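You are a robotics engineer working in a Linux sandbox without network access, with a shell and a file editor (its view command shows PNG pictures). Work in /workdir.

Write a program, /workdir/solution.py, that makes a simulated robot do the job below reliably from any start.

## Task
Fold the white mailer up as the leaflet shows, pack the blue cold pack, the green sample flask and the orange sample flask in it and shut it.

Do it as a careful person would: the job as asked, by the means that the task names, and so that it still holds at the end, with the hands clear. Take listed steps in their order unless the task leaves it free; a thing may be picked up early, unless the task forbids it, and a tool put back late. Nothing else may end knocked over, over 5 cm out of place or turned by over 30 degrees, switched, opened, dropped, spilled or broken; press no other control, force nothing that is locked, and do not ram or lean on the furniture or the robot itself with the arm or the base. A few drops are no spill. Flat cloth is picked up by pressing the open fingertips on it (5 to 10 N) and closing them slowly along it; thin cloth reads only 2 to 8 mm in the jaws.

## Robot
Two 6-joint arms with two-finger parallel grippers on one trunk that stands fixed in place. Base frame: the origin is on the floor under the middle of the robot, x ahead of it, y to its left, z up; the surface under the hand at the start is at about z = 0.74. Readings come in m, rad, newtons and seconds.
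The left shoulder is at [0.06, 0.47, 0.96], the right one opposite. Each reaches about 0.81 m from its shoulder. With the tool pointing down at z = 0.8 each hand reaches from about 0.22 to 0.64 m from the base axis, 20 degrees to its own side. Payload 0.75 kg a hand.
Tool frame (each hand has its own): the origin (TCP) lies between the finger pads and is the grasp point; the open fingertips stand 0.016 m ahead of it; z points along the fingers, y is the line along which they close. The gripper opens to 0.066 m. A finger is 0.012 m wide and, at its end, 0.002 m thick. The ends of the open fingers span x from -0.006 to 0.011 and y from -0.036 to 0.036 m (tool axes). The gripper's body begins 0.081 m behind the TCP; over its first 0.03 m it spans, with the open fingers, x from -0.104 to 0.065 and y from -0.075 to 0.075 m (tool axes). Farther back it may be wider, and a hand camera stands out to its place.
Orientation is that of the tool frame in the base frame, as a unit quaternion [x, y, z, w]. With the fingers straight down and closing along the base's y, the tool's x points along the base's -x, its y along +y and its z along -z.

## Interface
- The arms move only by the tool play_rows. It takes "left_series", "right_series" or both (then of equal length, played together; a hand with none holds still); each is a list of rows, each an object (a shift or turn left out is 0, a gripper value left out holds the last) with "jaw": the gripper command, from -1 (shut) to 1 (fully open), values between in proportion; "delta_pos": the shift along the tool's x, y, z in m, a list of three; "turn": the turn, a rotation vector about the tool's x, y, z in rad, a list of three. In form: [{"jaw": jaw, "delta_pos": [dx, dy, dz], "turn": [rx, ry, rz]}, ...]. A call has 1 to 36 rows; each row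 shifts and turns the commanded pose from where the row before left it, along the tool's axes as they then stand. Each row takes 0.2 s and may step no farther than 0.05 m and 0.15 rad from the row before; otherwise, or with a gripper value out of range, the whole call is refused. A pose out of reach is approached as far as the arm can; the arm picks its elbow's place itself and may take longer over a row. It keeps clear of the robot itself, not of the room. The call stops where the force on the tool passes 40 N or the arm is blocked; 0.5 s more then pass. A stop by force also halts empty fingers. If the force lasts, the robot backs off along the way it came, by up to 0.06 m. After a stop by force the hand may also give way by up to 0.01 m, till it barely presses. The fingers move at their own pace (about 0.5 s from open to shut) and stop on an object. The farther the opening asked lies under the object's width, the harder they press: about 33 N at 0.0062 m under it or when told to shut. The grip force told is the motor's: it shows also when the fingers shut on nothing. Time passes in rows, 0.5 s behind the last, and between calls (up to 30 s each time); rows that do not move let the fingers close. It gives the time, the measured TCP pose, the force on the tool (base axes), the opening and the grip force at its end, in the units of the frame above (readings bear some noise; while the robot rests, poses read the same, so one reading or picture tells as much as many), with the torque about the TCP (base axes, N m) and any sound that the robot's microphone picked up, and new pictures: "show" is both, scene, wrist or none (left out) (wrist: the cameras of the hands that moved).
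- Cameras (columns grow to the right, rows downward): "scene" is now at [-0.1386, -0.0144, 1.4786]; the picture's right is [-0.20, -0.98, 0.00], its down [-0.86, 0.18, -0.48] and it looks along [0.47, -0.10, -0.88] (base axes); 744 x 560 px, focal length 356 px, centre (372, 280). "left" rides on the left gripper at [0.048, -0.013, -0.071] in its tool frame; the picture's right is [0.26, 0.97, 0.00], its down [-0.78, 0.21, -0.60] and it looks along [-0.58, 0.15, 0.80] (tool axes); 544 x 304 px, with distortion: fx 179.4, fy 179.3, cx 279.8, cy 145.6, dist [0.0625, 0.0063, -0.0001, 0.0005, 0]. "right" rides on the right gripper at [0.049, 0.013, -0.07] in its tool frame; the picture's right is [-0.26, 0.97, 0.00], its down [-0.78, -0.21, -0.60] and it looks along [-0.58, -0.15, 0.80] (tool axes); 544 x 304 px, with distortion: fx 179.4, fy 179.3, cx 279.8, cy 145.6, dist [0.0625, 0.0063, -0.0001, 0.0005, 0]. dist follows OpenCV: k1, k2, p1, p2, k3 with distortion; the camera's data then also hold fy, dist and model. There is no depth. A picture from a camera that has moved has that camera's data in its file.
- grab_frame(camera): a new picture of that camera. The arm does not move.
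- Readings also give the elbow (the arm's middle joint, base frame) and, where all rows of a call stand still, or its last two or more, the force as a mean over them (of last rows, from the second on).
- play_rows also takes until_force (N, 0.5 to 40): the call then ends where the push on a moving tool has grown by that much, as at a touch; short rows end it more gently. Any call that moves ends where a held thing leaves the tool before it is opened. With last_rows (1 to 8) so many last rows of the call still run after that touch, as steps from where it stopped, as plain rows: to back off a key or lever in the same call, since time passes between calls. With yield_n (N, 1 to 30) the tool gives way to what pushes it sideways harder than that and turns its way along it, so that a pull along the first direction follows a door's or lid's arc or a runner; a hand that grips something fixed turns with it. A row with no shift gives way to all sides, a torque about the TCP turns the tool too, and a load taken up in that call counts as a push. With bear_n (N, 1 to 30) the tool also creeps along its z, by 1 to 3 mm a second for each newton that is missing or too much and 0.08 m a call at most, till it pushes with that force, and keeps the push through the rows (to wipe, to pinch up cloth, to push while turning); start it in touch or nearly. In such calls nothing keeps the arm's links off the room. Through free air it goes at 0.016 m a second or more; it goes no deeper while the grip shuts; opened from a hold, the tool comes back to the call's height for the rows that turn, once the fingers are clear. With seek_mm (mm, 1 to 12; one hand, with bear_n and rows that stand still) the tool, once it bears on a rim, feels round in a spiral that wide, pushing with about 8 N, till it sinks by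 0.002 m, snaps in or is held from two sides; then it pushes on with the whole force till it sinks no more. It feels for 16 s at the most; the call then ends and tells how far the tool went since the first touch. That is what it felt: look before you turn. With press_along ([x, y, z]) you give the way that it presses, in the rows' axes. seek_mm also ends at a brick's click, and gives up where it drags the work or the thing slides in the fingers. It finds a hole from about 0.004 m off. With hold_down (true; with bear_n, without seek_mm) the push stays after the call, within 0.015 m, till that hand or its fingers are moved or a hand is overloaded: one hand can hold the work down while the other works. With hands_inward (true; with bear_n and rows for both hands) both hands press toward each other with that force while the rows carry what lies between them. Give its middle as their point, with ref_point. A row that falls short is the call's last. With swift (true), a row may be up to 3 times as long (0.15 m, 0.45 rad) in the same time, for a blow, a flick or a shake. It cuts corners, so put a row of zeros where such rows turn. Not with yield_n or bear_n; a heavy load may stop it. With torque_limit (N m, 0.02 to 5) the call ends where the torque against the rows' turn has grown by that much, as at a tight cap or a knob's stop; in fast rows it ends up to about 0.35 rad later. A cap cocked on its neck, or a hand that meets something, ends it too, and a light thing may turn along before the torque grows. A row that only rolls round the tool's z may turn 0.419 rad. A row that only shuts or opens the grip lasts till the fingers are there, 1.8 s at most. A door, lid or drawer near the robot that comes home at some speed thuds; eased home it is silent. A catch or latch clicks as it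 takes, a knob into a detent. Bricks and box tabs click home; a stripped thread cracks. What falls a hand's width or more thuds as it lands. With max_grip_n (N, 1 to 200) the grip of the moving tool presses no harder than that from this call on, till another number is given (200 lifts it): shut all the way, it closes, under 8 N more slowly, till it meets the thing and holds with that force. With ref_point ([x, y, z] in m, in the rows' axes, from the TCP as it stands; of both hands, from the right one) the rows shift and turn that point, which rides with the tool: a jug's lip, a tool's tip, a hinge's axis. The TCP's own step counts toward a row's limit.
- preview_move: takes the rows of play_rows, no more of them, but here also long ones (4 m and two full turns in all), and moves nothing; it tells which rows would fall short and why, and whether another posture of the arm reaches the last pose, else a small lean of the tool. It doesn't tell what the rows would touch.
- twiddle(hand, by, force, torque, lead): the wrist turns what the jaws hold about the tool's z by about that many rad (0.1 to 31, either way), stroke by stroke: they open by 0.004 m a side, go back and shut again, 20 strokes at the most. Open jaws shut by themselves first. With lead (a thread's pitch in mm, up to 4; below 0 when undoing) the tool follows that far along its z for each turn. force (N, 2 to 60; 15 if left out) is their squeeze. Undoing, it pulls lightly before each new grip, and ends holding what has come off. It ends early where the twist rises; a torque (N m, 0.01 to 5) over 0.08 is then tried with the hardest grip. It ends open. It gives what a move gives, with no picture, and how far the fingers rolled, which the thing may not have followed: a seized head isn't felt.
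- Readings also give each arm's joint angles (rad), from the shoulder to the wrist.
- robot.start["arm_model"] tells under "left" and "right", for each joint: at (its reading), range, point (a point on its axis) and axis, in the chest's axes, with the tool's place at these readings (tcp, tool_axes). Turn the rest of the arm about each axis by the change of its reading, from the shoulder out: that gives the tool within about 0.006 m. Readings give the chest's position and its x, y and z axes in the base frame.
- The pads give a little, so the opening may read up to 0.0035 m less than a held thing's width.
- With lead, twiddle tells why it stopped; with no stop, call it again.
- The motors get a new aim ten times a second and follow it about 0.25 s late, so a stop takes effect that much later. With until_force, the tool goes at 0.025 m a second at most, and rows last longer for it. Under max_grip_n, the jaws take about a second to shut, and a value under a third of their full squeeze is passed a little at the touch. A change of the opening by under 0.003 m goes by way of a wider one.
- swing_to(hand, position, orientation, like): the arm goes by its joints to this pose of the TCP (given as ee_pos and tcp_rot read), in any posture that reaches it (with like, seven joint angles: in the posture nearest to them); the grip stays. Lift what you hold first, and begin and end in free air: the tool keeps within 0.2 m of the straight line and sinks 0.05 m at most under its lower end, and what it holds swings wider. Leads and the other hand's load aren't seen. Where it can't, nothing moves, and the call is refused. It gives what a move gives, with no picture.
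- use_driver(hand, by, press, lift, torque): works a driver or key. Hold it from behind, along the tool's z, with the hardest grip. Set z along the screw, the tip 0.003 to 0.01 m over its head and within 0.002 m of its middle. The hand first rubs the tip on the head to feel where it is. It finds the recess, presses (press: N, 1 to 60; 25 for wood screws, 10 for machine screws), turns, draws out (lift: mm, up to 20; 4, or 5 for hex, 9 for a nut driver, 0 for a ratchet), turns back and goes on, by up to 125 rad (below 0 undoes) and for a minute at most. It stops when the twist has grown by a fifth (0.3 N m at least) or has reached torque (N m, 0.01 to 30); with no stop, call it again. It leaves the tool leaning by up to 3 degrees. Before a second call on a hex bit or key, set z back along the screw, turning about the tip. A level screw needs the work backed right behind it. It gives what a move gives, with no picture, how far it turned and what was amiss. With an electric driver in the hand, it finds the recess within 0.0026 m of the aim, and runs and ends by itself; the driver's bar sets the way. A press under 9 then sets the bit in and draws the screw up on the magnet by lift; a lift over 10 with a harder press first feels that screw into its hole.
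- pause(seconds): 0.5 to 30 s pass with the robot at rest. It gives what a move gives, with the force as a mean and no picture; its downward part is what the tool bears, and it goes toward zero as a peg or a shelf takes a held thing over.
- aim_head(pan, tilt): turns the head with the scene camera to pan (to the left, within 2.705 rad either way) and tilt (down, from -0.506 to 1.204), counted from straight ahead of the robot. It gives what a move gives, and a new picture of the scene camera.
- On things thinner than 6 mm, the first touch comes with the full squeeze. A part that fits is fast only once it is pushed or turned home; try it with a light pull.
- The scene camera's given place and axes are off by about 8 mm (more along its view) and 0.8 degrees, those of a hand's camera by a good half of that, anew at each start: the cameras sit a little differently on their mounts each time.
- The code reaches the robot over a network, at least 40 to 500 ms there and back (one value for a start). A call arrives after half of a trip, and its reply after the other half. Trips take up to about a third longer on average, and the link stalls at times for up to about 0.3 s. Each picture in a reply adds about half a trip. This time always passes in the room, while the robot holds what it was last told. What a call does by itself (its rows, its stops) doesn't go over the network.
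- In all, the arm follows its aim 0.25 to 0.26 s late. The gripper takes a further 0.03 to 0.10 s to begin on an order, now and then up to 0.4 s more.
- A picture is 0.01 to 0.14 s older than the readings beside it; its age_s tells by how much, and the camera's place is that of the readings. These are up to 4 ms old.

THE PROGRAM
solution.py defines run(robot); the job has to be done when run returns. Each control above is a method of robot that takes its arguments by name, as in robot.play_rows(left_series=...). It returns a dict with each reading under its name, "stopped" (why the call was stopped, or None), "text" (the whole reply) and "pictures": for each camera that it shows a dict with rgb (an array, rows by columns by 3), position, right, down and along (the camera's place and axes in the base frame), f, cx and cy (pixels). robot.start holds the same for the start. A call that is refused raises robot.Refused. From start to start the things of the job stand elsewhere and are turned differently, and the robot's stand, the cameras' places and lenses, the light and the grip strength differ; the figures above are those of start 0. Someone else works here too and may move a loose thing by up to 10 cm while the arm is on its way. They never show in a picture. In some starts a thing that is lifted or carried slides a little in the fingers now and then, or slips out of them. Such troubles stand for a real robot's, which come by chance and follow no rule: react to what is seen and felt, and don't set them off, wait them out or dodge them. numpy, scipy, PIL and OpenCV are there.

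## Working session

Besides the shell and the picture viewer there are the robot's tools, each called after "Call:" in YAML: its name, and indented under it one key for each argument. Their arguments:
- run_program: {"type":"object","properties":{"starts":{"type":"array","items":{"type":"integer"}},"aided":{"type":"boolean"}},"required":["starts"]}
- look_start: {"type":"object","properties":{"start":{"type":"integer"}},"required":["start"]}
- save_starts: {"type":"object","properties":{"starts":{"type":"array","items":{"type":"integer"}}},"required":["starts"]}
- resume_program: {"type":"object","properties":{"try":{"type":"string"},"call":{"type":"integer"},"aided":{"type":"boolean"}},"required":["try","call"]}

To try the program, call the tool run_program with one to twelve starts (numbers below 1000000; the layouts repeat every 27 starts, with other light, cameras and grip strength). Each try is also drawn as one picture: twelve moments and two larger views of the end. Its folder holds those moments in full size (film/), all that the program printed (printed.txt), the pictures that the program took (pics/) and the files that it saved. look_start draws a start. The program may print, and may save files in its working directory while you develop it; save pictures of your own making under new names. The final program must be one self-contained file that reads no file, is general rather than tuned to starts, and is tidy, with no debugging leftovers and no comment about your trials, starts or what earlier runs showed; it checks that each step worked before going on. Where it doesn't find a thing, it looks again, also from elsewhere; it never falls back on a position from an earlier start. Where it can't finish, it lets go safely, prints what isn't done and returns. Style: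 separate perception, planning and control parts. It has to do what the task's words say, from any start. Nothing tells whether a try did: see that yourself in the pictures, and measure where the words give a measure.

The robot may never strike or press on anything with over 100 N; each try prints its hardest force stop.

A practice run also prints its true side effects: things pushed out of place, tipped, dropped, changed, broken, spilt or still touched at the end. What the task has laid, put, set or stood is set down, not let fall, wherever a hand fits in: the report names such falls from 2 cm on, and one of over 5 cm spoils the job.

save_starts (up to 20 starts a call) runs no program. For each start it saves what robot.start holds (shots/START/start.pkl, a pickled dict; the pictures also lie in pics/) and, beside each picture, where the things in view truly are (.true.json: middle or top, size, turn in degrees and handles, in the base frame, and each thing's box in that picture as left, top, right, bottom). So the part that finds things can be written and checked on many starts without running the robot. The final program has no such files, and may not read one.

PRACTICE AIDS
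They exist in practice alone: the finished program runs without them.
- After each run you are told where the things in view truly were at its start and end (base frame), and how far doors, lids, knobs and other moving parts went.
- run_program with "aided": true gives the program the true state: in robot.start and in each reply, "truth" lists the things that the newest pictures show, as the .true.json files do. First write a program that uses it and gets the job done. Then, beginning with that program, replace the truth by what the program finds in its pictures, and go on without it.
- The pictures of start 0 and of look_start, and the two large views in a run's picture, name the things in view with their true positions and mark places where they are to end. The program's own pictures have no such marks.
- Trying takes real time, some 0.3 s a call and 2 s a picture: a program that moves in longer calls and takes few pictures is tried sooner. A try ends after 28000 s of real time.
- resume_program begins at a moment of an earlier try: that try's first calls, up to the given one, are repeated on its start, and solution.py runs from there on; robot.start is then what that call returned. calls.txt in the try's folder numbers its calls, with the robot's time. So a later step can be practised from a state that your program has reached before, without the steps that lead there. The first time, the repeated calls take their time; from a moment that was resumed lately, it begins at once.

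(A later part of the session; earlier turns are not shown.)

```bash
cd /workdir; sed -n 1,300p dev/steps.py
```

```text
S1=np.array([.305,-.215,0]); S2=np.array([.345,-.18,0]); HT=50
def wB(job,R):
    p=inb(job,R.tip); return 180-np.degrees(np.arctan2(p[2]-1.5,59-p[0]))+np.degrees(5/np.hypot(p[2],59-p[0]))
def do_back(job):
    rig=job.rig; L,R=job.left,job.right; DRY='DRY' in globals()
    rep=reporter(job,L,('Lo','Lt','Li','B','lid'))
    L.line(handle(job.place,HT)).line(shifted(handle(S1,HT),.004*Z)); rep('moved')
    L.line(nosedown(S1,16)@handle(S1,HT),.08); rep('presented'); st(job)
    R.swing(shifted(stickB(job,15,70,S1),.03*Z),jaw=-1).line(stickB(job,15,60,S1)).line(stickB(job,15,0,S1)); rig.move()
    L.line(handle(S1,HT),.08,push=-5*Z); rep('laid'); st(job)
    rep=reporter(job,R,('Li','B','lid','LBe','RBe')); t0=15
    pl=lambda: S1 if DRY else job.place
    for t in (45,70,100):
        for tt in np.linspace(t0,t,7)[1:]: R.line(stickB(job,tt,0,pl()))
        t0=t; rep(t); clear(M(job),R.pose,0,3,tag=t)
    for t in (115,128,142): R.line(pressB(pl(),t))
    rep('down'); clear(M(job),R.pose,0,3,tag=t); d=R.goal[:3,2]
    for i in range(1 if DRY else 10):
        R.shift(O,push=R.push+d*np.clip(.85*(25-R.force[2]),-12,16),rows=2).wait(2); rep(f'press {R.push[2]:.0f}'); print('     est',wB(job,R))
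        if wB(job,R)>160: break
    R.shift(O,push=O,rows=2)
    for t in (128,110,90,75): R.line(pressB(pl(),t))
    rep('rest'); st(job)
def pressB(S,t): return hand_pose(Mailer(S,{'back':t}).point(59+66,-15,-2,'back'),S[2]+90,np.interp(t,(110,142),(45,17)),S[2]+180)
def even(*arms):
    n=max(len(a.rows) for a in arms)
    for a in arms: a.wait(n-len(a.rows))
def do_front(job,a=0):
    rig=job.rig; L,R=job.left,job.right; rep=reporter(job,R,('Li','F','B','lid')); S=S2
    R.shift(.03*X+.03*Z).line(HP(job,120,-230,150,60)); rig.move(); job.place=S
    R.line(HP(job,40,-230,200,60)).swing(HP(job,-80,-170,200,90,20,0),jaw=1)
    L.line(handle(S,HT),push=O,speed=.08).line(tipped(S,25)@handle(S,HT),.08)
    g=gF(S,30,25,-58,a,y=-Z); low=TIP+Y*.033; p=inb(job,carry(g,low))
    at=lambda u,w: shifted(g,B(job,u,p[1],w)-carry(g,low))
    R.line(at(-135,130)); rep('nose up'); st(job); job.place=S
    R.line(at(-125,68)).line(at(-100,62)).line(g); rep('in'); clear(M(job),R.pose,.066,3,tag='in')
    R.wait(1,jaw=0).wait(1,jaw=-1); rep('shut')
    f0,p0=30,25
    for f,p in ((45,18),(65,10),(92,0)):
        for k in (.25,.5,.75,1):
            pp=p0+k*(p-p0); R.line(gF(S,f0+k*(f-f0),pp,-58,a,y=-Z)); L.line(tipped(S,pp)@handle(S,HT)); even(L,R)
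        f0,p0=f,p; rep(f)
    L.shift(O,push=-4*Z); rig.play(); R.wait(1,jaw=-1).line(gF(S,92,0,-58,20,y=-Z),rows=6); rep('lean',max_grip_n=4); st(job)
    R.wait(2,jaw=-1); rep('hard',max_grip_n=200)
    L.shift(O,push=O).wait(1,jaw=jaw_for(.03)).shift(-.045*L.goal[:3,2]); rig.play(); press(job,R,12); rep('let go'); st(job)
def do_ear(job,a,s,wall,top=143,t0=-45):
    key=SD(s)[0].upper()+'FB'[wall>0]+'e'; rep=reporter(job,a,(key,'F','B','lid')); pl=job.place.copy(); f=lambda t,**k: ear2(job,s,wall,t,pl,**k)
    out=on_table(pl)[:3,1]*s
    a.line(shifted(f(t0),.04*Z+.06*out),jaw=-1).line(f(t0)); rep('start')
    for t in (20,100,top):
        for tt in np.linspace(t0,t,7)[1:]: a.line(f(tt),.08)
        t0=t; rep(t); clear(M(job),a.pose,0,3,tag=t)
    a.line(f(110)).line(f(70,r=50)).shift(.05*Z+.06*out); rep('rest'); st(job)
def ear2(job,s,wall,t,base=None,r=43,w=27):
    pl=job.place if base is None else base; c,n=cs(t); p=carry(on_table(pl),np.array([wall*(59-r*n+5*c),s*(90+r*c+5*n),w])*MM)
    lean=50 if wall>0 else np.interp(t,(60,140),(32,38))
    return hand_pose(p,pl[2]-s*(95 if wall>0 else 90),lean,pl[2]-s*(np.interp(t,(0,50),(96,90)) if wall>0 else 90))
def nudge(job,a,s):
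    rep=reporter(job,a,('F','B','lid',SD(s)[0].upper()+'w')); at=lambda u,v,w: HP(job,u,s*v,w,-s*95,45,-s*95)
    a.line(at(40,185,110)).line(at(95,185,130)).line(at(95,125,135)).line(at(35,125,135),.08); rep('nudge')
    a.line(at(45,185,130)); rep('nudged'); st(job)
S3=np.array([.305,-.115,0])
def do_roll(job,a,s,b,slide=None):
    k=SD(s)[0].upper(); rep=reporter(job,a,(k+'o',k+'t',k+'i',k+'Fe',k+'Be','F','B')); DRY='DRY' in globals()
    def go(*pts,speed=.08,tag=None):
        for v,w,lean,width,hd in pts: a.line(roll_pose(job.place,s,v,w,lean,width,hd),speed,jaw=jaw_for(width*MM))
        rep(tag or (round(v),round(w))); clear(M(job),a.pose,a.width,1,tag='')
    go((275,70,45,0,90),(262,12,48,0,90),speed=.15)
    go((232,14,48,0,90),(222,26,46,0,90))
    go((200,42,42,0,90))
    go((*arc(30,100),42,0,105))
    go((*arc(50,100),38,0,130))
    go((*arc(70,100),32,0,155))
    if slide is not None:
        T=on_table(slide)@inverse(on_table(job.place)); b.shift(O,push=O); a.wait(1); a.line(T@a.goal,.06); b.line(T@b.goal,.06); even(a,b); b.shift(O,push=-8*Z)
        if DRY: job.place=slide
        rep('slid'); st(job)
    checkpoint(job)
    go((*arc(88,102),26,20,175)); go((*arc(102,104),20,45,180))
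    for p in ((50,100,16,62),(39,84,16,64),(41,62,14,60),(50,45,8,48)): go((*p,180))
def ear_point(s,wall,t,r=43,w=27,off=5):
    c,n=cs(t); return wall*(59-r*n+off*c),s*(90+r*c+off*n),w
def ear_stroke(job,a,s,wall,ts,ori,ws=((0,100),(27,27)),back=()):
    key=SD(s)[0].upper()+'FB'[wall>0]+'e'; rep=reporter(job,a,(key,'F','B','lid')); pl=job.place.copy(); out=on_table(pl)[:3,1]*s
    def f(t,r=43): h,l,to=ori(t); return hand_pose(carry(on_table(pl),np.array(ear_point(s,wall,t,r,np.interp(t,*ws)))*MM),pl[2]+s*h,l,pl[2]+s*to)
    a.line(shifted(f(ts[0]),.04*Z+.06*out),jaw=-1).line(f(ts[0])); rep('start')
    for t0,t in zip(ts,ts[1:]):
        for tt in np.linspace(t0,t,int((t-t0)/14)+2)[1:]: a.line(f(tt),.08)
        rep(t); clear(M(job),a.pose,0,2,tag=t)
    for t in back: a.line(f(t,48))
    a.shift(.04*Z+.06*out); rep('rest'); st(job)
def do_ears(job,a,s):
    ear_stroke(job,a,s,-1,(-35,90,158),lambda t:(-90,np.interp(t,(60,140),(32,38)),-90),back=(120,80))
    ear_stroke(job,a,s,1,(-55,20,98),lambda t:(-95,49,np.interp(t,(0,50),(-96,-90))),back=(60,))
    ear_stroke(job,a,s,1,(25,100,152),lambda t:(-158,34,-42),((55,100),(42,30)),back=(120,80))
def wall_grip(S,s,o,t,r=45): return hand_pose(Mailer(S,{SD(s)+' outer':o,SD(s)+' top':t*.2,SD(s)+' inner':t*.8}).point(0,s*(175+r),1.5,SD(s)+' inner'),S[2],90-t-o,S[2]-s*90)
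def raise_wall(job,a,s):
    k=SD(s)[0].upper(); rep=reporter(job,a,(k+'o',k+'t',k+'i',k+'Fe',k+'Be','F','B')); low=TIP+s*Y*.033; pl=job.place.copy()
    a.line(HP(job,0,s*275,70,0,40,-s*90,low),jaw=1).line(HP(job,0,s*260,12,0,42,-s*90,low)).line(wall_grip(pl,s,0,45),.08); rep('in')
    a.wait(4,jaw=-1); rep('shut',max_grip_n=10); o0,t0=0,45
    for o,t in ((20,40),(40,30),(60,15),(85,-5)):
        for x in (.25,.5,.75,1): a.line(wall_grip(pl,s,o0+x*(o-o0),t0+x*(t-t0)),.08)
        o0,t0=o,t; rep(o); clear(M(job),a.pose,a.width,2,tag='')
    a.wait(1,jaw=jaw_for(.03)).shift(-.045*a.goal[:3,2]); rep('off',max_grip_n=200); st(job)
def do_roll(job,a,s,b,slide=None):
    k=SD(s)[0].upper(); rep=reporter(job,a,(k+'o',k+'t',k+'i',k+'Fe',k+'Be','F','B')); DRY='DRY' in globals()
    def go(*pts,speed=.08,tag=None):
        for v,w,lean,width,hd in pts: a.line(roll_pose(job.place,s,v,w,lean,width,hd),speed,jaw=jaw_for(width*MM))
        rep(tag or (round(v),round(w))); clear(M(job),a.pose,a.width,1,tag='')
    go((210,150,35,0,130),(205,95,35,0,140),speed=.15)
    go((*arc(55,104),34,0,150))
    go((*arc(72,102),30,0,165))
    if slide is not None:
        T=on_table(slide)@inverse(on_table(job.place)); F=b.push; b.shift(O,push=F*.4); a.wait(1); a.line(T@a.goal,.06); b.line(T@b.goal,.06); even(a,b); b.shift(O,push=F)
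        if DRY: job.place=slide
        rep('slid'); st(job)
    checkpoint(job)
    go((*arc(88,102),26,20,175)); go((*arc(102,104),20,45,180))
    for p in ((50,100,16,62),(39,84,16,64),(41,62,14,60),(50,45,8,48)): go((*p,180))
def nudge(job,a,s):
    rep=reporter(job,a,('F','B','lid',SD(s)[0].upper()+'w')); at=lambda u,v,w: HP(job,u,s*v,w,-s*95,45,-s*95)
    a.line(at(40,185,170),jaw=-1).line(at(95,185,160)).line(at(95,125,140)).line(at(35,125,140),.08); rep('nudge')
    a.line(at(50,175,165)); rep('nudged'); st(job)
def do_roll(job,a,s,b,slide=None):
    k=SD(s)[0].upper(); rep=reporter(job,a,(k+'o',k+'t',k+'i',k+'Fe',k+'Be','F','B')); DRY='DRY' in globals()
    def go(*pts,speed=.08,tag=None):
        for v,w,lean,width,hd in pts: a.line(roll_pose(job.place,s,v,w,lean,width,hd),speed,jaw=jaw_for(width*MM))
        rep(tag or (round(v),round(w))); clear(M(job),a.pose,a.width,1,tag='')
    lean=lambda d: b.line(about(B(job,-59,0,1.5),on_table(job.place)[:3,1],d)@b.goal,rows=3)
    if slide is not None: lean(-6)
    go((275,130,42,0,95),(262,35,45,0,90),speed=.15)
    go((215,30,45,0,90),(198,40,44,0,95))
    go((*arc(30,100),42,0,105))
    go((*arc(50,100),38,0,130))
    go((*arc(70,100),32,0,155))
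    if slide is not None:
        lean(6); rig=job.rig; rig.play(); peek(job)
        T=on_table(slide)@inverse(on_table(job.place)); F=b.push; b.shift(O,push=F*.4); a.wait(1); a.line(T@a.goal,.06); b.line(T@b.goal,.06); even(a,b); b.shift(O,push=F)
        if DRY: job.place=slide
        rep('slid'); st(job)
    checkpoint(job)
    go((*arc(88,102),26,20,175)); go((*arc(102,104),20,45,180))
    for p in ((50,100,16,62),(39,84,16,64),(41,62,14,60),(50,45,8,48)): go((*p,180))
def nudge(job,a,s,top=28):
    rep=reporter(job,a,('F','B','lid',SD(s)[0].upper()+'w',SD(s)[0].upper()+'Be')); pl=job.place.copy()
    def at(b,l,v=62,off=6): return hand_pose(Mailer(pl,{'back':b,'lid':l}).point(134+102,s*v,-off,'lid'),pl[2]-s*115,58,pl[2]-s*115)
    a.line(HP(job,60,s*200,190,-s*110,50,-s*110),jaw=-1).line(at(68,-5,190)).line(at(68,-5)); rep('behind'); clear(M(job),a.pose,0,8,tag='')
    a.line(at(80,0),.08).line(at(91,0),.08).line(at(91,top/2),.08).line(at(91,top),.08); rep('bent'); clear(M(job),a.pose,0,3,tag='')
    a.line(at(91,0),.08).line(at(80,0)).line(at(80,0,190)); rep('nudged'); st(job)
def do_roll(job,a,s,b,slide=None,u=-14):
    k=SD(s)[0].upper(); rep=reporter(job,a,(k+'o',k+'t',k+'i',k+'Fe',k+'Be','F','B','lid')); DRY='DRY' in globals()
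    def go(*pts,speed=.08,tag=None):
        for v,w,lean,width,hd in pts: a.line(roll_pose(job.place,s,v,w,lean,width,hd,u),speed,jaw=jaw_for(width*MM))
        rep(tag or (round(v),round(w))); clear(M(job),a.pose,a.width,3,tag='')
    lean=lambda d: b.line(about(B(job,-59,0,1.5),on_table(job.place)[:3,1],d)@b.goal,rows=3)
    if slide is not None: lean(-6)
    go((275,130,42,0,95),(262,12,48,0,90),speed=.15)
    go((232,14,48,0,90),(222,26,46,0,90))
    go((200,42,42,0,90))
    go((*arc(30,100),42,0,105))
    go((*arc(50,100),38,0,130))
    go((*arc(70,100),32,0,155))
    if slide is not None:
        lean(6); rig=job.rig; rig.play(); peek(job)
        T=on_table(slide)@inverse(on_table(job.place)); F=b.push; b.shift(O,push=F*.4); a.wait(1); a.line(T@a.goal,.06); b.line(T@b.goal,.06); even(a,b); b.shift(O,push=F)
        if DRY: job.place=slide
        rep('slid'); st(job)
    checkpoint(job)
    go((*arc(88,102),26,20,175)); go((*arc(102,104),20,45,180))
    for p in ((50,100,16,62),(39,84,16,64),(41,62,14,60),(50,45,8,48)): go((*p,180))
def side_pose(S,s,u,v,w,lean,width):
    """fingers pointing inward, jaws along u; (u,v,w) is the rear fingertip"""
    return hand_pose(carry(on_table(S),np.array([u,s*v,w])*MM),S[2]-s*90,lean,S[2]-s*90,TIP+s*Y*width*MM/2)
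def right_back(job,a,s):
    k=SD(s)[0].upper(); rep=reporter(job,a,(k+'o',k+'t',k+'i',k+'Fe',k+'Be','F','B','lid',k+'w')); pl=job.place.copy(); pt=TIP+s*Y*.033
    def go(*pts,tag=None):
        for u,v,w,lean,width in pts: a.line(side_pose(pl,s,u,v,w,lean,width),.08,jaw=jaw_for(width*MM))
        rep(tag or (u,v,w),pt); clear(M(job),a.pose,a.width,3,tag='')
    go((30,152,92,45,0),(100,152,100,48,66))
    go((100,110,112,50,66))
    go((53,110,112,50,66))
    go((66,112,112,50,66),(66,156,98,45,66))
    go((0,156,92,42,0))
def roll_over(job,a,s,u=-14):
    k=SD(s)[0].upper(); rep=reporter(job,a,(k+'o',k+'t',k+'i',k+'Fe',k+'Be','F','B','lid'))
    def go(*pts,speed=.08,tag=None):
        for v,w,lean,width,hd in pts: a.line(roll_pose(job.place,s,v,w,lean,width,hd,u),speed,jaw=jaw_for(width*MM))
        rep(tag or (round(v),round(w))); clear(M(job),a.pose,a.width,3,tag='')
    go((*arc(70,100),32,0,155))
    go((*arc(88,102),26,20,175),(*arc(102,104),20,45,180))
    go((50,100,16,62,180),(39,84,16,64,180))
    go((41,62,14,60,180),(50,45,8,48,180))
def roll_over(job,a,s,u=-10):
    k=SD(s)[0].upper(); rep=reporter(job,a,(k+'o',k+'t',k+'i','F','B')); pl=job.place.copy()
    def go(*pts,speed=.06,tag=None):
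        for v,w,lean,width,hd in pts: a.line(roll_pose(pl,s,v,w,lean,width,hd,u),speed,jaw=jaw_for(width*MM))
        rep(tag or (round(v),round(w)),TIP+s*Y*width*MM/2); clear(M(job),a.pose,a.width,1,tag='')
    go((128,88,36,0,155),(108,90,36,0,180))
    go((92,91,36,0,180))
    go((83,87,36,12,180))
    go((78,79,38,24,180))
    go((77,71,38,26,180))
    go((58,62,24,44,180))
    go((55,45,12,44,180))
    go((70,30,3,27,180))
    go((78,24,0,19,180))
    go((82,20,0,14,180))
def roll_over(job,a,s,u=-10):
    k=SD(s)[0].upper(); rep=reporter(job,a,(k+'o',k+'t',k+'i','F','B')); pl=job.place.copy()
    def go(*pts,speed=.06,tag=None):
        for v,w,lean,width,hd in pts: a.line(roll_pose(pl,s,v,w,lean,width,hd,u),speed,jaw=jaw_for(width*MM))
        rep(tag or (round(v),round(w)),TIP+s*Y*width*MM/2); clear(M(job),a.pose,a.width,1,tag='')
    go((128,86,30,0,155),(108,88,25,0,180),(94,88,22,30,180))
    go((80,87,20,34,180))
    go((72,80,18,36,180))
    go((62,68,15,42,180))
    go((50,44,8,50,180))
    go((54,20,0,46,180))
    checkpoint(job)
    go((68,26,0,31,180))
    go((78,34,0,21,180))
    go((85,40,0,12,180))
def right_back(job,a,s,to=44):
    k=SD(s)[0].upper(); rep=reporter(job,a,(k+'o',k+'t',k+'i',k+'Fe',k+'Be','F','B','lid',k+'w')); pl=job.place.copy(); pt=TIP+s*Y*.033
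    def go(*pts,tag=None):
        for u,v,w,lean,width in pts: a.line(side_pose(pl,s,u,v,w,lean,width),.08,jaw=jaw_for(width*MM))
        rep(tag or (u,v,w),pt); clear(M(job),a.pose,a.width,3,tag='')
    go((30,152,92,45,0),(100,152,100,48,66))
    go((100,110,112,50,66))
    go((53,110,112,50,66))
    go((to,110,112,50,66))
    go((66,112,112,50,66),(66,156,98,45,66))
    go((0,156,92,42,0))
S4=np.array([.32,-.10,0])
def wall_hold(S,s=1,w=48,u=-12): return hand_pose(carry(on_table(S),np.array([u,s*89.5,w])*MM),S[2]+180)
def do_ears(job,a,s):
    ear_stroke(job,a,s,1,(-55,20,98),lambda t:(-95,49,np.interp(t,(0,50),(-96,-90))),back=(60,))
    ear_stroke(job,a,s,1,(25,100,152),lambda t:(-158,34,-42),((55,100),(42,30)),back=(120,80))
    ear_stroke(job,a,s,-1,(-35,90,158),lambda t:(-90,np.interp(t,(60,140),(32,38)),-90),back=(120,80))
S4=np.array([.345,-.06,3])
def right_ears(job,a,s=-1):
    rep=reporter(job,a,('RBe','RFe','F','B','lid','Rw')); pl=job.place.copy(); out=on_table(pl)[:3,1]*s
    def f(t,lean,to,w,wd,r=43): return hand_pose(carry(on_table(pl),np.array(ear_point(s,1,t,r,w))*MM),pl[2]+to,lean,pl[2]+to,TIP+s*Y*wd*MM/2)
    path=((-50,52,98,27,0),(-32,52,97,27,0),(-15,52,97,27,0),(3,53,96,27,0),(20,54,95,27,0),(40,54,93,27,0),(60,55,92,27,0),(80,56,90,27,0),(100,58,88,27,0),(115,59,86,27,20),(130,60,85,27,40),(142,60,85,27,50),(153,60,85,27,58))
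    a.swing(shifted(f(*path[0]),.04*Z+.06*out),jaw=-1).line(f(*path[0])); rep('start')
    for p in path[1:]:
        a.line(f(*p),.08,jaw=jaw_for(p[4]*MM))
        if p[0] in (20,100,130,153): rep(p[0],TIP+s*Y*p[4]*MM/2); clear(M(job),a.pose,a.width,2,tag='')
    a.line(f(120,59,86,27,20),jaw=jaw_for(.02)).line(f(85,56,90,27,0,48),jaw=-1).shift(.04*Z+.07*out); rep('rest'); st(job)
    ear_stroke(job,a,s,-1,(-35,90,158),lambda t:(-90,np.interp(t,(60,140),(32,38)),-90),back=(120,80))
def seat(job,a,s,u=-10):
    k=SD(s)[0].upper(); rep=reporter(job,a,(k+'o',k+'t',k+'i','F','B')); pl=job.place.copy()
    a.line(roll_pose(pl,s,72,32,-4,60,180,u),.04,jaw=jaw_for(.06)); rep('open')
    a.wait(8,jaw=-1); rep('push',max_grip_n=3)
    a.shift(-.02*Z,speed=.015); rep('down')
    a.wait(2,jaw=jaw_for(.045)).shift(.09*Z); rep('off',max_grip_n=200); pl=job.place.copy()
    at=lambda w: roll_pose(pl,s,88.5,w,0,0,180,-5)
    a.line(at(100),jaw=-1).line(at(86),.05); job.rig.move(within=.002)
    a.line(at(77),.03); press(job,a,24); rep('pressed')
    a.shift(O,push=O).shift(.03*Z); rep('off'); st(job)
def right_raise(job,a,b,s=-1,u=-10):
    rep=reporter(job,a,('Ro','Rt','Ri','RFe','RBe','F','B')); pl=job.place.copy(); g=b.goal
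    def go(*pts,speed=.08,tag=None):
        for v,w,lean,width,hd in pts: a.line(roll_pose(pl,s,v,w,lean,width,hd,u),speed,jaw=jaw_for(width*MM))
        rep(tag or (round(v),round(w))); clear(M(job),a.pose,a.width,3,tag='')
    b.line(about(B(job,0,95,0),on_table(pl)[:3,0],-8)@g,push=O)
    go((275,110,44,0,90),(275,16,48,0,90),speed=.15)
    go((228,16,48,0,90))
    b.line(g,push=-5*Z,rows=4)
    go((218,36,46,0,90))
    go((*arc(30,120),44,0,100))
    go((*arc(50,112),38,0,125))
    go((*arc(70,100),32,0,145))
def roll_over(job,a,s,u=-10):
    k=SD(s)[0].upper(); rep=reporter(job,a,(k+'o',k+'t',k+'i','F','B')); pl=job.place.copy()
    def go(*pts,speed=.06,tag=None):
        for v,w,lean,width,hd in pts: a.line(roll_pose(pl,s,v,w,lean,width,hd,u),speed,jaw=jaw_for(width*MM))
        rep(tag or (round(v),round(w)),TIP+s*Y*width*MM/2); clear(M(job),a.pose,a.width,1,tag='')
    go((108,88,25,0,165),(94,88,22,30,170))
    go((80,87,20,34,175))
    go((72,80,18,36,180))
    go((62,68,15,42,180))
    go((50,44,8,50,180))
    go((54,20,0,46,180))
    checkpoint(job)
    go((68,26,0,40,180))
    go((74,32,-4,50,180))
S5=np.array([.345,-.07,18])
def right_ears(job,a,s=-1):
    ts=(-50,20,100,130,158); ori=lambda t:(-np.interp(t,ts,(95,94,82,62,48)),np.interp(t,ts,(53,54,54,52,54)),-np.interp(t,ts,(97,96,90,72,63)))
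    ear_stroke(job,a,s,1,(-50,20,100,160),ori,((55,100),(29,37)),back=(125,85))
    ear_stroke(job,a,s,-1,(-35,90,158),lambda t:(-90,np.interp(t,(60,140),(32,38)),-90),((0,100),(29,29)),back=(120,80))
def right_raise(job,a,b,s=-1,u=-10):
    rep=reporter(job,a,('Ro','Rt','Ri','RFe','RBe','F','B')); pl=S4; g=wall_hold(S4)
    def go(*pts,speed=.08,tag=None):
        for v,w,lean,width,hd in pts: a.line(roll_pose(pl,s,v,w,lean,width,hd,u),speed,jaw=jaw_for(width*MM))
        rep(tag or (round(v),round(w))); clear(M(job),a.pose,a.width,3,tag='')
    b.line(shifted(g,.002*Z),.08,push=O).line(about(carry(on_table(pl),[0,.095,0]),on_table(pl)[:3,0],-8)@g)
    go((275,130,44,0,90),speed=.15); go((275,16,48,0,90),speed=.15)
```

```bash
cd /workdir; sed -n 300,600p dev/steps.py; cat tmp/r_096.py; cat tmp/r_AB.py
```

```text
    go((275,130,44,0,90),speed=.15); go((275,16,48,0,90),speed=.15)
    go((228,16,48,0,90))
    b.line(g,push=-5*Z,rows=4)
    go((215,36,46,0,90)); pl=pl if 'DRY' in globals() else job.place.copy()
    go((185,52,44,0,95))
    go((160,54,42,0,100))
    go((*arc(48,72),40,0,110))
    go((*arc(65,72),36,0,130))
    go((*arc(80,74),32,0,145))
def seat(job,a,s,u=-10):
    k=SD(s)[0].upper(); rep=reporter(job,a,(k+'o',k+'t',k+'i','F','B')); pl=job.place.copy()
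    a.line(roll_pose(pl,s,68,17,-3,62,180,u),.04,jaw=jaw_for(.062)); rep('open')
    a.wait(6,jaw=-1); rep('push',max_grip_n=4)
    for i in range(3):
        a.shift(.022*Z,speed=.02); rep('up')
        a.shift(-.022*Z,speed=.015); rep('down')
        if 'click' in job.heard: break
    a.wait(2,jaw=jaw_for(.045)).shift(.09*Z); rep('off',max_grip_n=200); pl=job.place.copy()
    at=lambda w: roll_pose(pl,s,88.5,w,0,0,180,-5)
    a.line(at(100),jaw=-1).line(at(86),.05); job.rig.move(within=.002)
    a.line(at(77),.03); press(job,a,24); rep('pressed')
    a.shift(O,push=O).shift(.03*Z); rep('off'); st(job)
def seat(job,a,s,u=-10):
    k=SD(s)[0].upper(); rep=reporter(job,a,(k+'o',k+'t',k+'i','F','B')); pl=job.place.copy()
    a.line(roll_pose(pl,s,70,15,-3,62,180,u),.04,jaw=jaw_for(.062)); rep('open')
    a.wait(4,jaw=-1); rep('push',max_grip_n=5)
    for i in range(3):
        a.wait(1,jaw=-1).shift(.022*Z,speed=.02); rep('up',max_grip_n=10+3*i)
        a.wait(1,jaw=-1).shift(-.022*Z,speed=.015); rep('down',max_grip_n=4)
        if 'click' in job.heard: break
    a.wait(2,jaw=jaw_for(.045)).shift(.09*Z); rep('off',max_grip_n=200); pl=job.place.copy()
    at=lambda w: roll_pose(pl,s,88.5,w,0,0,180,-5)
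    a.line(at(100),jaw=-1).line(at(86),.05); job.rig.move(within=.002)
    a.line(at(77),.03); press(job,a,24); rep('pressed')
    a.shift(O,push=O).shift(.03*Z); rep('off'); st(job)
def wing_pose(m,s,f,v,width,a=55,lean=50):
    c,n=cs(lean); return on_panel(m,'lid',134+a,s*v,1.5+f,(-c,-s*n,0),-s*Z,TIP-s*Y*width*MM/2)
def do_wing(job,a,s):
    k=SD(s)[0].upper(); rep=reporter(job,a,(k+'w','lid','B','F','flap')); m=M(job)
    def go(*pts,speed=.08,tag=None,**o):
        for f,v,width in pts: a.line(wing_pose(m,s,f,v,width),speed,jaw=jaw_for(width*MM))
        rep(tag or (f,v),TIP-s*Y*width*MM/2,**o); clear(M(job),a.pose,a.width,1,tag='')
    a.swing(shifted(wing_pose(m,s,-30,185,0),.03*Z),jaw=-1)
    go((-30,185,0),(-30,130,0),speed=.15)
    go((0,130,0),(22,121,10))
    go((36,107,40),(42,88,66))
    go((40,66,66),(34,48,66))
    go((24,46,46),(12,46,22),(1.5,46,0),speed=.04)
    go((1.5,46,0),(1.5,46,0),(1.5,46,0))
    go((22,46,44),(40,55,66),speed=.05)
    go((42,90,66),(42,150,66)); st(job)
def item(job,name):
    t=[t for t in job.rig.robot.last.get('truth',[]) if name in t['name']]
    if not t and 'DRY' in globals() and name in getattr(job,'gr',{}): return np.array(job.gr[name])
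    if not t and name=='orange': return np.array([.545,-.386,-125])
    if not t: return {'cold':np.array([.315,.128,24]),'green':np.array([.509,-.021,-65]),'orange':np.array([.54,-.388,-125])}[name] if 'DRY' in globals() else None
    T=job.gauge@on_table([*t[0]['centre'][:2],t[0]['yaw']]); print('     ',name,t[0]['centre'],t[0]['yaw'],t[0]['tilt']); return np.r_[T[:2,3],np.degrees(np.arctan2(T[1,0],T[0,0]))]
def drag(job,a,name,to,lean=35,dyaw=0):
    rep=reporter(job,a,()); peek(job); p=item(job,name); d=p[:2]-a.chain.shoulder[:2]; h=np.degrees(np.arctan2(d[1],d[0]))
    at=lambda x,y,w,dy=0: hand_pose([x,y,TABLE+w*MM],h+dy,np.interp(np.hypot(x-a.chain.shoulder[0],y-a.chain.shoulder[1]),(.55,.60,.64,.67,.70,.725),(0,10,20,30,40,48)),h+dy)
    a.swing(at(*p[:2],110),jaw=jaw_for(.028)); rep('over',cam=a.hand); q=item(job,name); p=p if q is None else q
    a.line(at(*p[:2],26)); job.rig.move(within=.004); a.line(at(*p[:2],18),.04).shift(O,push=-4*Z); press(job,a,8); rep('on')
    a.line(at(*to,18,dyaw),.08); rep('dragged'); job.gr={**getattr(job,'gr',{}),name:[*to,p[2]]}; a.shift(O,push=O).shift(.09*Z); rep('off',cam=a.hand); item(job,name)
def pack(job,a,name,v,w0,heading,lean=0,wide=45):
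    rep=reporter(job,a,()); peek(job); p=item(job,name); h=heading+wrap(p[2]-heading,180); S=job.place.copy()
    d=p[:2]-a.chain.shoulder[:2]; sg=np.sign(d@cs(h)); at=lambda w: hand_pose([*p[:2],TABLE+w*MM],h,lean*sg,h)
    a.swing(at(110),jaw=1); rep('over',cam=a.hand); q=item(job,name); p=p if q is None else q; h=heading+wrap(p[2]-heading,180)
    a.line(at(28)); job.rig.move(within=.002); a.line(at(5),.06); rep('down'); a.wait(2,jaw=-1); rep('grip',max_grip_n=15)
    put=lambda w: hand_pose(carry(on_table(S),np.array([1,v,w])*MM),S[2]+180,lean*sg,S[2]+180)
    a.line(at(115)); rep('up'); a.swing(put(115)); job.rig.move(within=.002); rep('over box',cam=a.hand); clear(M(job),put(w0+5),wide*MM,8,tag='')
    a.line(put(w0+20),.1).line(put(w0+4),.03); rep('set'); a.wait(2,jaw=jaw_for((wide+6)*MM)).line(put(115),.1); rep('out',cam=a.hand,max_grip_n=200); item(job,name)
def room(m,pose,width):
    p=np.vstack(list(cloud(pose,width).values())); return min(m.distance(n,p).min() for n in PANELS)*1e3
def drag(job,a,name,to):
    rep=reporter(job,a,()); peek(job); p=item(job,name); d=p[:2]-a.chain.shoulder[:2]; h=np.degrees(np.arctan2(d[1],d[0])); m=M(job)
    at=lambda x,y,w,dh: hand_pose([x,y,TABLE+w*MM],h+dh,np.interp(np.hypot(x-a.chain.shoulder[0],y-a.chain.shoulder[1]),(.55,.60,.64,.67,.70,.725),(0,10,20,30,40,48)),h)
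    opts={dh:min(room(m,at(*q,w,dh),.028) for q in (p[:2],to) for w in (18,60)) for dh in (0,45,90,135,-135,-90,-45) if all(a.chain.posture(at(*q,18,dh)) is not None for q in (p[:2],to))}; print(opts)
    dh=max(opts,key=lambda k:min(opts[k],30)-abs(k)/20)
    a.swing(at(*p[:2],130,dh),jaw=jaw_for(.028)); rep('over',cam=a.hand); q=item(job,name); p=p if q is None else q
    a.line(at(*p[:2],26,dh)); job.rig.move(within=.004); a.line(at(*p[:2],18,dh),.04).shift(O,push=-4*Z); press(job,a,8); rep('on')
    a.line(at(*to,18,dh),.08); rep('dragged'); job.gr={**getattr(job,'gr',{}),name:[*to,p[2]]}; a.shift(O,push=O).shift(.11*Z); rep('off',cam=a.hand); item(job,name)
def pack(job,a,name,v,w0,heading,lean=0,wide=45):
    rep=reporter(job,a,()); peek(job); p=item(job,name); S=job.place.copy(); m=M(job)
    at=lambda w: hand_pose([*p[:2],TABLE+w*MM],h)
    opts={h:min(room(m,hand_pose([*p[:2],TABLE+w*MM],h),.066) for w in (5,40,80,115)) for h in (p[2],p[2]+180) if a.chain.posture(hand_pose([*p[:2],TABLE+.005],h)) is not None}; print(opts); h=max(opts,key=opts.get)
    a.swing(at(130),jaw=1); rep('over',cam=a.hand); q=item(job,name); p=p if q is None else q; h=h+wrap(p[2]-h,180)
    a.line(at(28)); job.rig.move(within=.002); a.line(at(5),.06); rep('down'); a.wait(2,jaw=-1); rep('grip',max_grip_n=15)
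    put=lambda w: hand_pose(carry(on_table(S),np.array([1,v,w])*MM),S[2]+180)
    a.line(at(130)); rep('up'); a.swing(shifted(put(130),on_table(S)[:3,:3]@[-.06,np.sign(a.chain.shoulder[1])*.12,0])).line(put(115)); job.rig.move(within=.002); rep('over box',cam=a.hand); clear(M(job),put(w0+5),wide*MM,8,tag='')
    a.line(put(w0+20),.1).line(put(w0+4),.03); rep('set'); a.wait(2,jaw=jaw_for((wide+6)*MM)).line(put(115),.1).shift(on_table(S)[:3,:3]@[-.04,np.sign(a.chain.shoulder[1])*.14,.02]); rep('out',max_grip_n=200); item(job,name)
def take_wall(job,a,s,u=-12):
    rep=reporter(job,a,()); g=wall_hold(job.place,s,u=u); a.swing(shifted(g,.07*Z),jaw=jaw_for(.04)).line(g,.1).wait(2,jaw=-1); rep('held',max_grip_n=20)
def slide_box(job,a,s,P,u=-12):
    rep=reporter(job,a,()); a.shift(.004*Z).line(shifted(wall_hold(P,s,u=u),.005*Z),.1).shift(-.003*Z); rep('slid')
    if 'DRY' in globals(): job.place=P
def leave_wall(job,a):
    a.shift(O,push=O).wait(1,jaw=jaw_for(.04)).shift(.08*Z); reporter(job,a,())('left',max_grip_n=200)
def pack(job,a,name,v,w0,wide=45):
    rep=reporter(job,a,()); peek(job); p=item(job,name); S=job.place.copy(); m=M(job)
    at=lambda w: hand_pose([*p[:2],TABLE+w*MM],h)
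    opts={h:min(room(m,hand_pose([*p[:2],TABLE+w*MM],h),.066) for w in (5,40,80,115)) for h in (p[2],p[2]+180) if a.chain.posture(hand_pose([*p[:2],TABLE+.005],h)) is not None}; print(opts); h=max(opts,key=lambda h:min(opts[h],30)-abs(wrap(h-130))/20)
    via=hand_pose([.29,-.10,TABLE+.125],160) if p[1]>-.3 else hand_pose([.34,-.44,TABLE+.28],160); H=125 if p[1]>-.3 else 260
    a.swing(via,jaw=1).swing(at(H)).line(at(110)); rep('over',cam=a.hand); q=item(job,name); p=p if q is None else q; h=h+wrap(p[2]-h,180)
    a.line(at(28)); job.rig.move(within=.002); a.line(at(5),.06); rep('down'); a.wait(2,jaw=-1); rep('grip',max_grip_n=15)
    put=lambda w,u=1: hand_pose(carry(on_table(S),np.array([u,v,w])*MM),S[2]+180)
    a.line(at(H)); rep('up'); a.swing(via).swing(put(140,-20)).line(put(115)); job.rig.move(within=.002); rep('over box',cam=a.hand); clear(M(job),put(w0+5),wide*MM,8,tag='')
    a.line(put(w0+20),.1).line(put(w0+4),.03); rep('set'); a.wait(2,jaw=jaw_for((wide+6)*MM)).line(put(115),.1).line(put(140,-20)); rep('out',max_grip_n=200); item(job,name)
def refresh(job,n):
    job.rig.robot.n=n
    if 'DRY' in globals(): return
    job.rig.take(job.rig.robot.pause(seconds=.5))
    for a in job.rig.arms.values(): a.resync()
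def hold_lid(job,a,s):
    rep=reporter(job,a,('Lw','Rw','lid','B')); m=M(job); g=wing_pose(m,s,1.5,70,0,60,45)
    a.line(shifted(g,-.085*g[:3,2]),jaw=jaw_for(.05)).line(g,.1); rep('around'); clear(M(job),a.pose,a.width,3,tag='')
    a.wait(2,jaw=-1); rep('lid held',max_grip_n=200)
def do_wing(job,a,s,stay=False):
    k=SD(s)[0].upper(); rep=reporter(job,a,(k+'w','lid','B','F','flap')); m=M(job)
    def go(*pts,speed=.08,tag=None,**o):
        for f,v,width in pts: a.line(wing_pose(m,s,f,v,width),speed,jaw=jaw_for(width*MM))
        rep(tag or (f,v),TIP-s*Y*width*MM/2,**o); clear(M(job),a.pose,a.width,1,tag='')
    go((-30,185,0),(-30,130,0),speed=.15)
    go((0,130,0),(24,121,10))
    go((39,107,40),(45,88,66))
    go((43,66,66),(35,48,66))
    go((24,44,46),(12,44,22),(1.5,44,0),speed=.04)
    go((1.5,44,0),(1.5,44,0),(1.5,44,0))
def leave_wing(job,a,s):
    k=SD(s)[0].upper(); rep=reporter(job,a,('Lw','Rw','lid','B','F','flap')); m=M(job)
    for f,v,width in ((22,44,44),(40,55,66),(45,90,66),(45,150,66)): a.line(wing_pose(m,s,f,v,width),.06,jaw=jaw_for(width*MM))
    rep('left'); st(job)
def crease_flap(job,a,top=108):
    rep=reporter(job,a,('flap','lid','B','Lw','Rw')); m=M(job)
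    def at(t,r=46,v=-35): return hand_pose(m.with_folds({'flap':t}).point(249+r,v,-4,'flap'),m.place[2]+90,55,m.place[2]+90)
    a.line(at(-35,50,-170),jaw=-1).line(at(-35,50)); rep('behind'); clear(M(job),a.pose,0,8,tag='')
    t0=-35
    for t in (30,75,top):
        for tt in np.linspace(t0,t,5)[1:]: a.line(at(tt),.08)
        t0=t; rep(t); clear(M(job),a.pose,0,2,tag='')
    a.line(at(80),.08).line(at(45,55),.08).line(at(20,70)); rep('rest')
def lid_uw(t,a,off=0,B=88):
    """(u,w) of a point a along the lid tilted t from upright, off outside it"""
    c,n=cs(t); hb=pol(B,75); return hb[0]-a*n+off*c,hb[1]+a*c+off*n
def push_lid(job,a,top=60):
    rep=reporter(job,a,('flap','lid','B','Lw','Rw')); pl=job.place.copy()
    def at(t,r=92): u,w=lid_uw(t,r,5); return hand_pose(carry(on_table(pl),np.array([u,-10,w])*MM),pl[2]+90,20,pl[2]+90)
    a.line(shifted(at(-28),.09*Z)).line(at(-28)); rep('behind'); clear(M(job),a.pose,0,8,tag=''); t0=-28
    for t in (10,30,top):
        for tt in np.linspace(t0,t,5)[1:]: a.line(at(tt),.08)
        t0=t; rep(t); clear(M(job),a.pose,0,2,tag='')
    a.line(at(45),.08).line(at(25),.08).shift(.05*Z); rep('rest')
def vee(pl,front,rear,v=-10):
    """pose with the two fingertips at (u,w) points"""
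    d=np.subtract(rear,front); c=np.add(front,rear)/2; return hand_pose(carry(on_table(pl),np.array([c[0],v,c[1]])*MM),pl[2]+90,np.degrees(np.arctan2(d[1],d[0])),pl[2]),jaw_for(np.hypot(*d)*MM)
def flap_uw(t,f,r,off=2): c,n=cs(t+f); u,w=lid_uw(t,115); return u-r*n+off*c,w+r*c+off*n
def tuck(job,a):
    rep=reporter(job,a,('flap','lid','B','F','Lw','Rw')); pl=job.place.copy()
    def go(*pts,tag='',**o):
        for f,r in pts: p,j=vee(pl,f,r); a.line(p,.05,jaw=j,rows=2)
        rep(tag,**o); print('        want',np.round([*f,*r]),'width',round(np.hypot(*np.subtract(f,r)))); clear(M(job),a.pose,a.width,1,tag='')
    f,r=flap_uw(42,66,45),lid_uw(42,80,2); r=np.add(f,66*np.array(cs(10)))
    p,j=vee(pl,f,r); a.line(shifted(p,.06*Z),jaw=1); rep('above')
    go((f,r),tag='down')
    for t,ph,rf,rr in ((44,80,42,87),(45,95,40,84),(46,112,38,82)): go((flap_uw(t,ph,rf),lid_uw(t,rr,2)),tag=(t,ph))
    for t in (56,68): go((flap_uw(t,112,38),lid_uw(t,82,2)),tag=(t,112))
    checkpoint(job)
    r=lid_uw(70,84,2); go((np.subtract(r,66*np.array(cs(5))),r),tag='open')
    for t in (80,90): r=lid_uw(t,92,2); go((np.subtract(r,66*np.array(cs(-8))),r),tag=t)
    press(job,a,12); rep('pressed'); a.shift(O,push=O).shift(.06*Z,speed=.03); rep('off'); job.rig.robot.pause(seconds=5); rep('later'); st(job)
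def wing_pose(m,s,f,v,width,a=50,lean=56):
    c,n=cs(lean); return on_panel(m,'lid',134+a,s*v,1.5+f,(-c,-s*n,0),-s*Z,TIP-s*Y*width*MM/2)
def lid_uw(t,a,off=0,B=87):
    c,n=cs(t); hb=pol(B,75); return hb[0]-a*n+off*c,hb[1]+a*c+off*n
def vee(pl,front,rear,v=-15):
    d=np.subtract(rear,front); c=np.add(front,rear)/2; return hand_pose(carry(on_table(pl),np.array([c[0],v,c[1]])*MM),pl[2]-90,np.degrees(np.arctan2(d[1],d[0])),pl[2]),jaw_for(np.hypot(*d)*MM)
def tuck(job,a,b):
    rep=reporter(job,a,('flap','lid','B','F','Lw','Rw')); pl=job.place.copy(); A=ang(job); t0=A.get('lid',-5)+A.get('B',86.5)-90
    def go(*pts,tag='',speed=.06,**o):
        for f,r in pts: p,j=vee(pl,f,r); a.line(p,speed,jaw=j,rows=2)
        rep(tag,**o); print('        want',np.round([*f,*r]),'width',round(np.hypot(*np.subtract(f,r)))); clear(M(job),a.pose,a.width,1,tag='')
    def fr(t,ph,r,lean,width): f=flap_uw(t,ph,r); return f,np.add(f,max(width,.1)*np.array(cs(lean)))
    p,j=vee(pl,*fr(t0,-30,50,0,0)); a.swing(shifted(p,-.14*Y),jaw=-1).line(p); rep('behind')
    go(fr(t0,0,48,0,0),fr(t0,25,48,0,10),fr(t0,55,47,-5,45),tag=55)
    go(fr(t0,85,45,-15,66),fr(t0,105,43,-20,62),tag=105)
    go((flap_uw(t0,108,41),lid_uw(t0,88,2)),tag='vee')
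    leave_wing(job,b,1); job.rest(b); checkpoint(job)
    for t in (15,32,46,56,68): go((flap_uw(t,108,39),lid_uw(t,np.interp(t,(0,46),(87,84)),1)),tag=(t,108))
    checkpoint(job)
    r=lid_uw(70,84,2); go((np.subtract(r,66*np.array(cs(5))),r),tag='open')
    for t in (80,90): r=lid_uw(t,92,2); go((np.subtract(r,66*np.array(cs(-8))),r),tag=t)
    press(job,a,12); rep('pressed'); a.shift(O,push=O).shift(.06*Z,speed=.03); rep('off'); job.rig.robot.pause(seconds=5); rep('later'); st(job)
def vee(pl,front,rear,v=-30,side=0):
    d=np.subtract(rear,front); c=np.add(front,rear)/2
    R=turn(Z,pl[2])@turn(-Y,np.degrees(np.arctan2(d[1],d[0])))@turn(X,side)@turn(Z,90)@DOWN
    return frame(carry(on_table(pl),np.array([c[0],v,c[1]])*MM)-R@TIP,R),jaw_for(np.hypot(*d)*MM)
def tuck(job,a,b):
    rep=reporter(job,a,('flap','lid','B','F','Lw','Rw')); pl=job.place.copy(); A=ang(job); t0=A.get('lid',-5)+A.get('B',86.5)-90
    def go(*pts,tag='',speed=.06,side=0,**o):
        for f,r in pts: p,j=vee(pl,f,r,side=side); a.line(p,speed,jaw=j,rows=2)
        rep(tag,**o); print('        want',np.round([*f,*r]),'width',round(np.hypot(*np.subtract(f,r)))); clear(M(job),a.pose,a.width,1,tag='')
    def fr(t,ph,r,lean,width): f=flap_uw(t,ph,r); return f,np.add(f,max(width,.1)*np.array(cs(lean)))
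    p,j=vee(pl,*fr(t0,-30,50,0,0),side=18); a.swing(shifted(p,-.14*Y),jaw=-1).line(p); rep('behind')
    go(fr(t0,0,48,0,0),fr(t0,25,48,0,10),fr(t0,55,47,-5,45),tag=55,side=18)
    go(fr(t0,85,45,-12,66),fr(t0,105,43,-18,62),tag=105,side=18)
    go((flap_uw(t0,108,41),lid_uw(t0,90,2)),tag='vee',side=18)
    leave_wing(job,b,1); job.rest(b); checkpoint(job)
    for t in (15,32,46,56,68): go((flap_uw(t,108,39),lid_uw(t,np.interp(t,(0,46),(87,84)),1)),tag=(t,108),side=np.interp(t,(0,32),(18,0)))
    checkpoint(job)
    r=lid_uw(70,84,2); go((np.subtract(r,66*np.array(cs(25))),r),tag='open')
    for t in (80,90): r=lid_uw(t,92,2); go((np.subtract(r,66*np.array(cs(-8))),r),tag=t)
    press(job,a,12); rep('pressed'); a.shift(O,push=O).shift(.06*Z,speed=.03); rep('off'); job.rig.robot.pause(seconds=5); rep('later'); st(job)
def flap_grip(m,f,side=15,r=33,v=-25):
    c,n=cs(side); return on_panel(m.with_folds({'flap':f}),'flap',249+r,v,1.5,(-c,n,0),Z)
def tips_uw(job,a): return inb(job,carry(a.pose,[TIP+Y*a.width/2,TIP-Y*a.width/2]))[:,[0,2]].ravel()
def tuck_go(job,a,pl):
    rep=reporter(job,a,('flap','lid','B','F','Lw','Rw'))
    def go(*pts,tag='',speed=.06,side=0,push=None,**o):
        for f,r in pts: p,j=vee(pl,f,r,side=side); a.line(p,speed,jaw=j,rows=2,push=push)
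        rep(tag,**o); print('        want',np.round([*f,*r]),'got',tips_uw(job,a).round(),'width',round(np.hypot(*np.subtract(f,r)))); clear(M(job),a.pose,a.width,1,tag='')
    return go,rep
def fl(f,lean,width): return np.array(f),np.add(f,max(width,.1)*np.array(cs(lean)))
def stroke_flap(job,a,b):
    pl=job.place.copy(); go,rep=tuck_go(job,a,pl); U=on_table(pl)[:3,0]
    p,j=vee(pl,*fl((108,226),0,0),side=18); a.swing(shifted(p,-.14*Y),jaw=-1).line(p); rep('behind')
    b.shift(O,push=1.5*U)
    go(fl((85,226),0,0),fl((50,222),0,30),tag='sweep',side=18,push=-1.5*U)
    go(fl((26,212),0,66),tag='over',side=18)
    b.shift(O,push=O)
    go(fl((26,190),-5,66),tag='level',side=18,push=O)
    go(fl((32,176),-15,66),tag='down',side=18)
    go(fl((34,176),-20,50),tag='vee',side=18)
    checkpoint(job)
def tuck(job,a,b):
    pl=job.place.copy(); go,rep=tuck_go(job,a,pl)
    leave_wing(job,b,1); job.rest(b); checkpoint(job)
    for t in (5,18,32,46,56,68): go((flap_uw(t,108,44),lid_uw(t,82,1)),tag=(t,108),side=np.interp(t,(0,32),(18,0)))
    checkpoint(job)
    r=lid_uw(70,84,2); go((np.subtract(r,66*np.array(cs(25))),r),tag='open')
    for t in (80,90): r=lid_uw(t,92,2); go((np.subtract(r,66*np.array(cs(-8))),r),tag=t)
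    press(job,a,12); rep('pressed'); a.shift(O,push=O).shift(.06*Z,speed=.03); rep('off'); job.rig.robot.pause(seconds=5); rep('later'); st(job)
def ridge_pose(S,w,hd=-90,lean=35,to=-90,u=-5): return hand_pose(carry(on_table(S),np.array([u,89.5,w])*MM),S[2]+hd,lean,S[2]+to,TIP+.004*X*np.cos(np.radians(hd-to)))
def ridge_pose(S,w,hd=90,lean=35,to=-90,u=-5): return hand_pose(carry(on_table(S),np.array([u,90,w])*MM),S[2]+hd,lean,S[2]+to,TIP+.004*X*np.cos(np.radians(hd-to)))
def hold_ridge(job,a,P=18):
    rep=reporter(job,a,('Lt','Lw','lid')); pl=job.place.copy(); pt=TIP-.004*X
    a.swing(shifted(ridge_pose(pl,125),.05*Y),jaw=1).line(ridge_pose(pl,100)).line(ridge_pose(pl,86),.05); job.rig.move(within=.002)
    a.line(ridge_pose(pl,77),.03).shift(O,push=-8*Z); press(job,a,P); rep('ridge',pt); tips(job,a)
def crease_flap(job,a,top=112,v=-25):
    rep=reporter(job,a,('flap','lid','B','F')); m=M(job); g=lambda f,r=33: flap_grip(m,f,10,r,v); U=on_table(m.place)[:3,0]
    a.swing(shifted(g(0),-.13*Y),jaw=jaw_for(.05)).line(g(0)); rep('around'); a.wait(2,jaw=-1); rep('pinched',max_grip_n=200); f0=0
    for f in (40,80,top):
        for ff in np.linspace(f0,f,5)[1:]: a.line(g(ff),push=U*np.interp(ff,(0,20,110),(0,1.2,3)))
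        f0=f; rep(f); clear(M(job),a.pose,0,4,tag='')
    for ff in np.linspace(top,58,5)[1:]: a.line(g(ff),push=O)
    rep('back'); a.wait(1,jaw=jaw_for(.03)).line(g(58,85)); rep('off')
def tuck(job,a,b):
    pl=job.place.copy(); go,rep=tuck_go(job,a,pl); A=ang(job); t0=A.get('lid',-3)+A.get('B',86.5)-90; f0=A.get('flap',58); U=on_table(pl)[:3,0]
    f=flap_uw(t0,f0,50); p,j=vee(pl,*fl(f,0,66)); a.line(shifted(p,.03*Z),jaw=1); rep('above')
    for t,ph,lean in ((t0,f0,0),(12,68,-5),(28,78,-8)): go(fl(flap_uw(t,ph,50),lean,66),tag=(t,ph))
    for t,ph,r in ((40,90,83),(46,106,82),(56,108,82),(68,108,82)): go((flap_uw(t,ph,48),lid_uw(t,r,1)),tag=(t,ph))
    checkpoint(job)
    r=lid_uw(70,84,2); go((np.subtract(r,66*np.array(cs(25))),r),tag='open')
    b.shift(O,push=O).shift(.05*Z+.04*Y)
    for t in (80,90): r=lid_uw(t,92,2); go((np.subtract(r,66*np.array(cs(-8))),r),tag=t)
    press(job,a,12); rep('pressed'); a.shift(O,push=O).shift(.06*Z,speed=.03); rep('off'); job.rig.robot.pause(seconds=5); rep('later'); st(job)
def run(robot):
    job=begin(robot,'/workdir/runs/091_start13/ck415.pkl'); rig=job.rig; L,R=job.left,job.right; DRY='DRY' in globals()
    job.folds=dict(B=86,F=84,lid=-5,Lo=90,Lt=85,Li=95,Ro=90,Rt=85,Ri=95,LFe=90,RFe=90,LBe=90,RBe=90)
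    peek(job); slide_box(job,R,-1,np.array([.36,-.08,0])); leave_wall(job,R); R.swing(HP(job,20,-200,190,120,20,90)); hold_lid(job,R,-1)
    L.swing(shifted(wing_pose(M(job),1,-30,185,0),.03*Z),jaw=-1); do_wing(job,L,1)
    R.wait(1,jaw=jaw_for(.03)).shift(-.09*R.goal[:3,2]).line(wing_pose(M(job),-1,0,200,0,90)); do_wing(job,R,-1)
    leave_wing(job,R,-1); R.shift(.09*Z-.03*Y); rig.move(); leave_wing(job,L,1); L.shift(.04*Y); hold_ridge(job,L); checkpoint(job)
    crease_flap(job,R); checkpoint(job); tuck(job,R,L)
def run(robot):
    job=begin(robot,'/workdir/runs/014_start13/ck25.pkl'); rig=job.rig; L,R=job.left,job.right; DRY='DRY' in globals()
    peek(job); rep=reporter(job,L,('Lo','Lt','Li'))
    hold(job,R,0,-20,90,0,0); press(job,R,17); rep('held',a=R)
    flick(job,L,1,5,(8,2),rep)
    g=scoop(job,L,1,rep); unhold(R); rep('free',cam='left'); peek(job); g=L.pose
    checkpoint(job)
    rel=inverse(on_table(job.place))@g; goal=np.array([.30,-.225,0]); T=on_table(goal)
    L.shift(.01*Z).line(shifted(T@rel,.01*Z)).line(T@rel); rep('moved'); print(tstr(rig.robot.last))
    L.line(T@about(np.array([-.134,0,0]),Y,-16)@rel,.08); rep('presented'); print(tstr(rig.robot.last),[t['centre'] for t in rig.robot.last.get('truth',[]) if 'flap' in t['name']])
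    job.place=goal; rep=reporter(job,R,('B','lid','flap','Lo'))
    R.swing(shifted(stickB(job,15,70),.03*Z),jaw=-1).line(stickB(job,15,60)).line(stickB(job,15)); rig.move()
    L.line(T@about(np.array([-.134,0,0]),Y,-8)@rel,.08).wait(2,jaw=jaw_for(.04)); L.shift(-.05*L.goal[:3,2]); rep('laid'); print(tstr(rig.robot.last))
    job.place=goal; L.swing(HP(job,0,158,100,90,34,-90),jaw=1).line(HP(job,0,158,40,90,36,-90)).line(HP(job,0,158,3,90,36,-90),.08).shift(O,push=-15*Z); press(job,L,18); rep('held',a=L); t0=15; print(tstr(rig.robot.last))
    for t in (35,55,72,90,110,130,145,155):
        for tt in np.linspace(t0,t,5)[1:]: R.line(stickB(job,tt))
        t0=t; rep(t); clear(M(job,B=t-4),L.goal,.066,tag=t)
    for t in np.linspace(155,70,10): R.line(stickB(job,t))
    rep('rest')
    for t in np.linspace(70,155,10): R.line(stickB(job,t))
    rep('again'); rig.robot.pause(seconds=10)
    for t in np.linspace(155,70,10): R.line(stickB(job,t))
    rep('rest after dwell')
    checkpoint(job)
```

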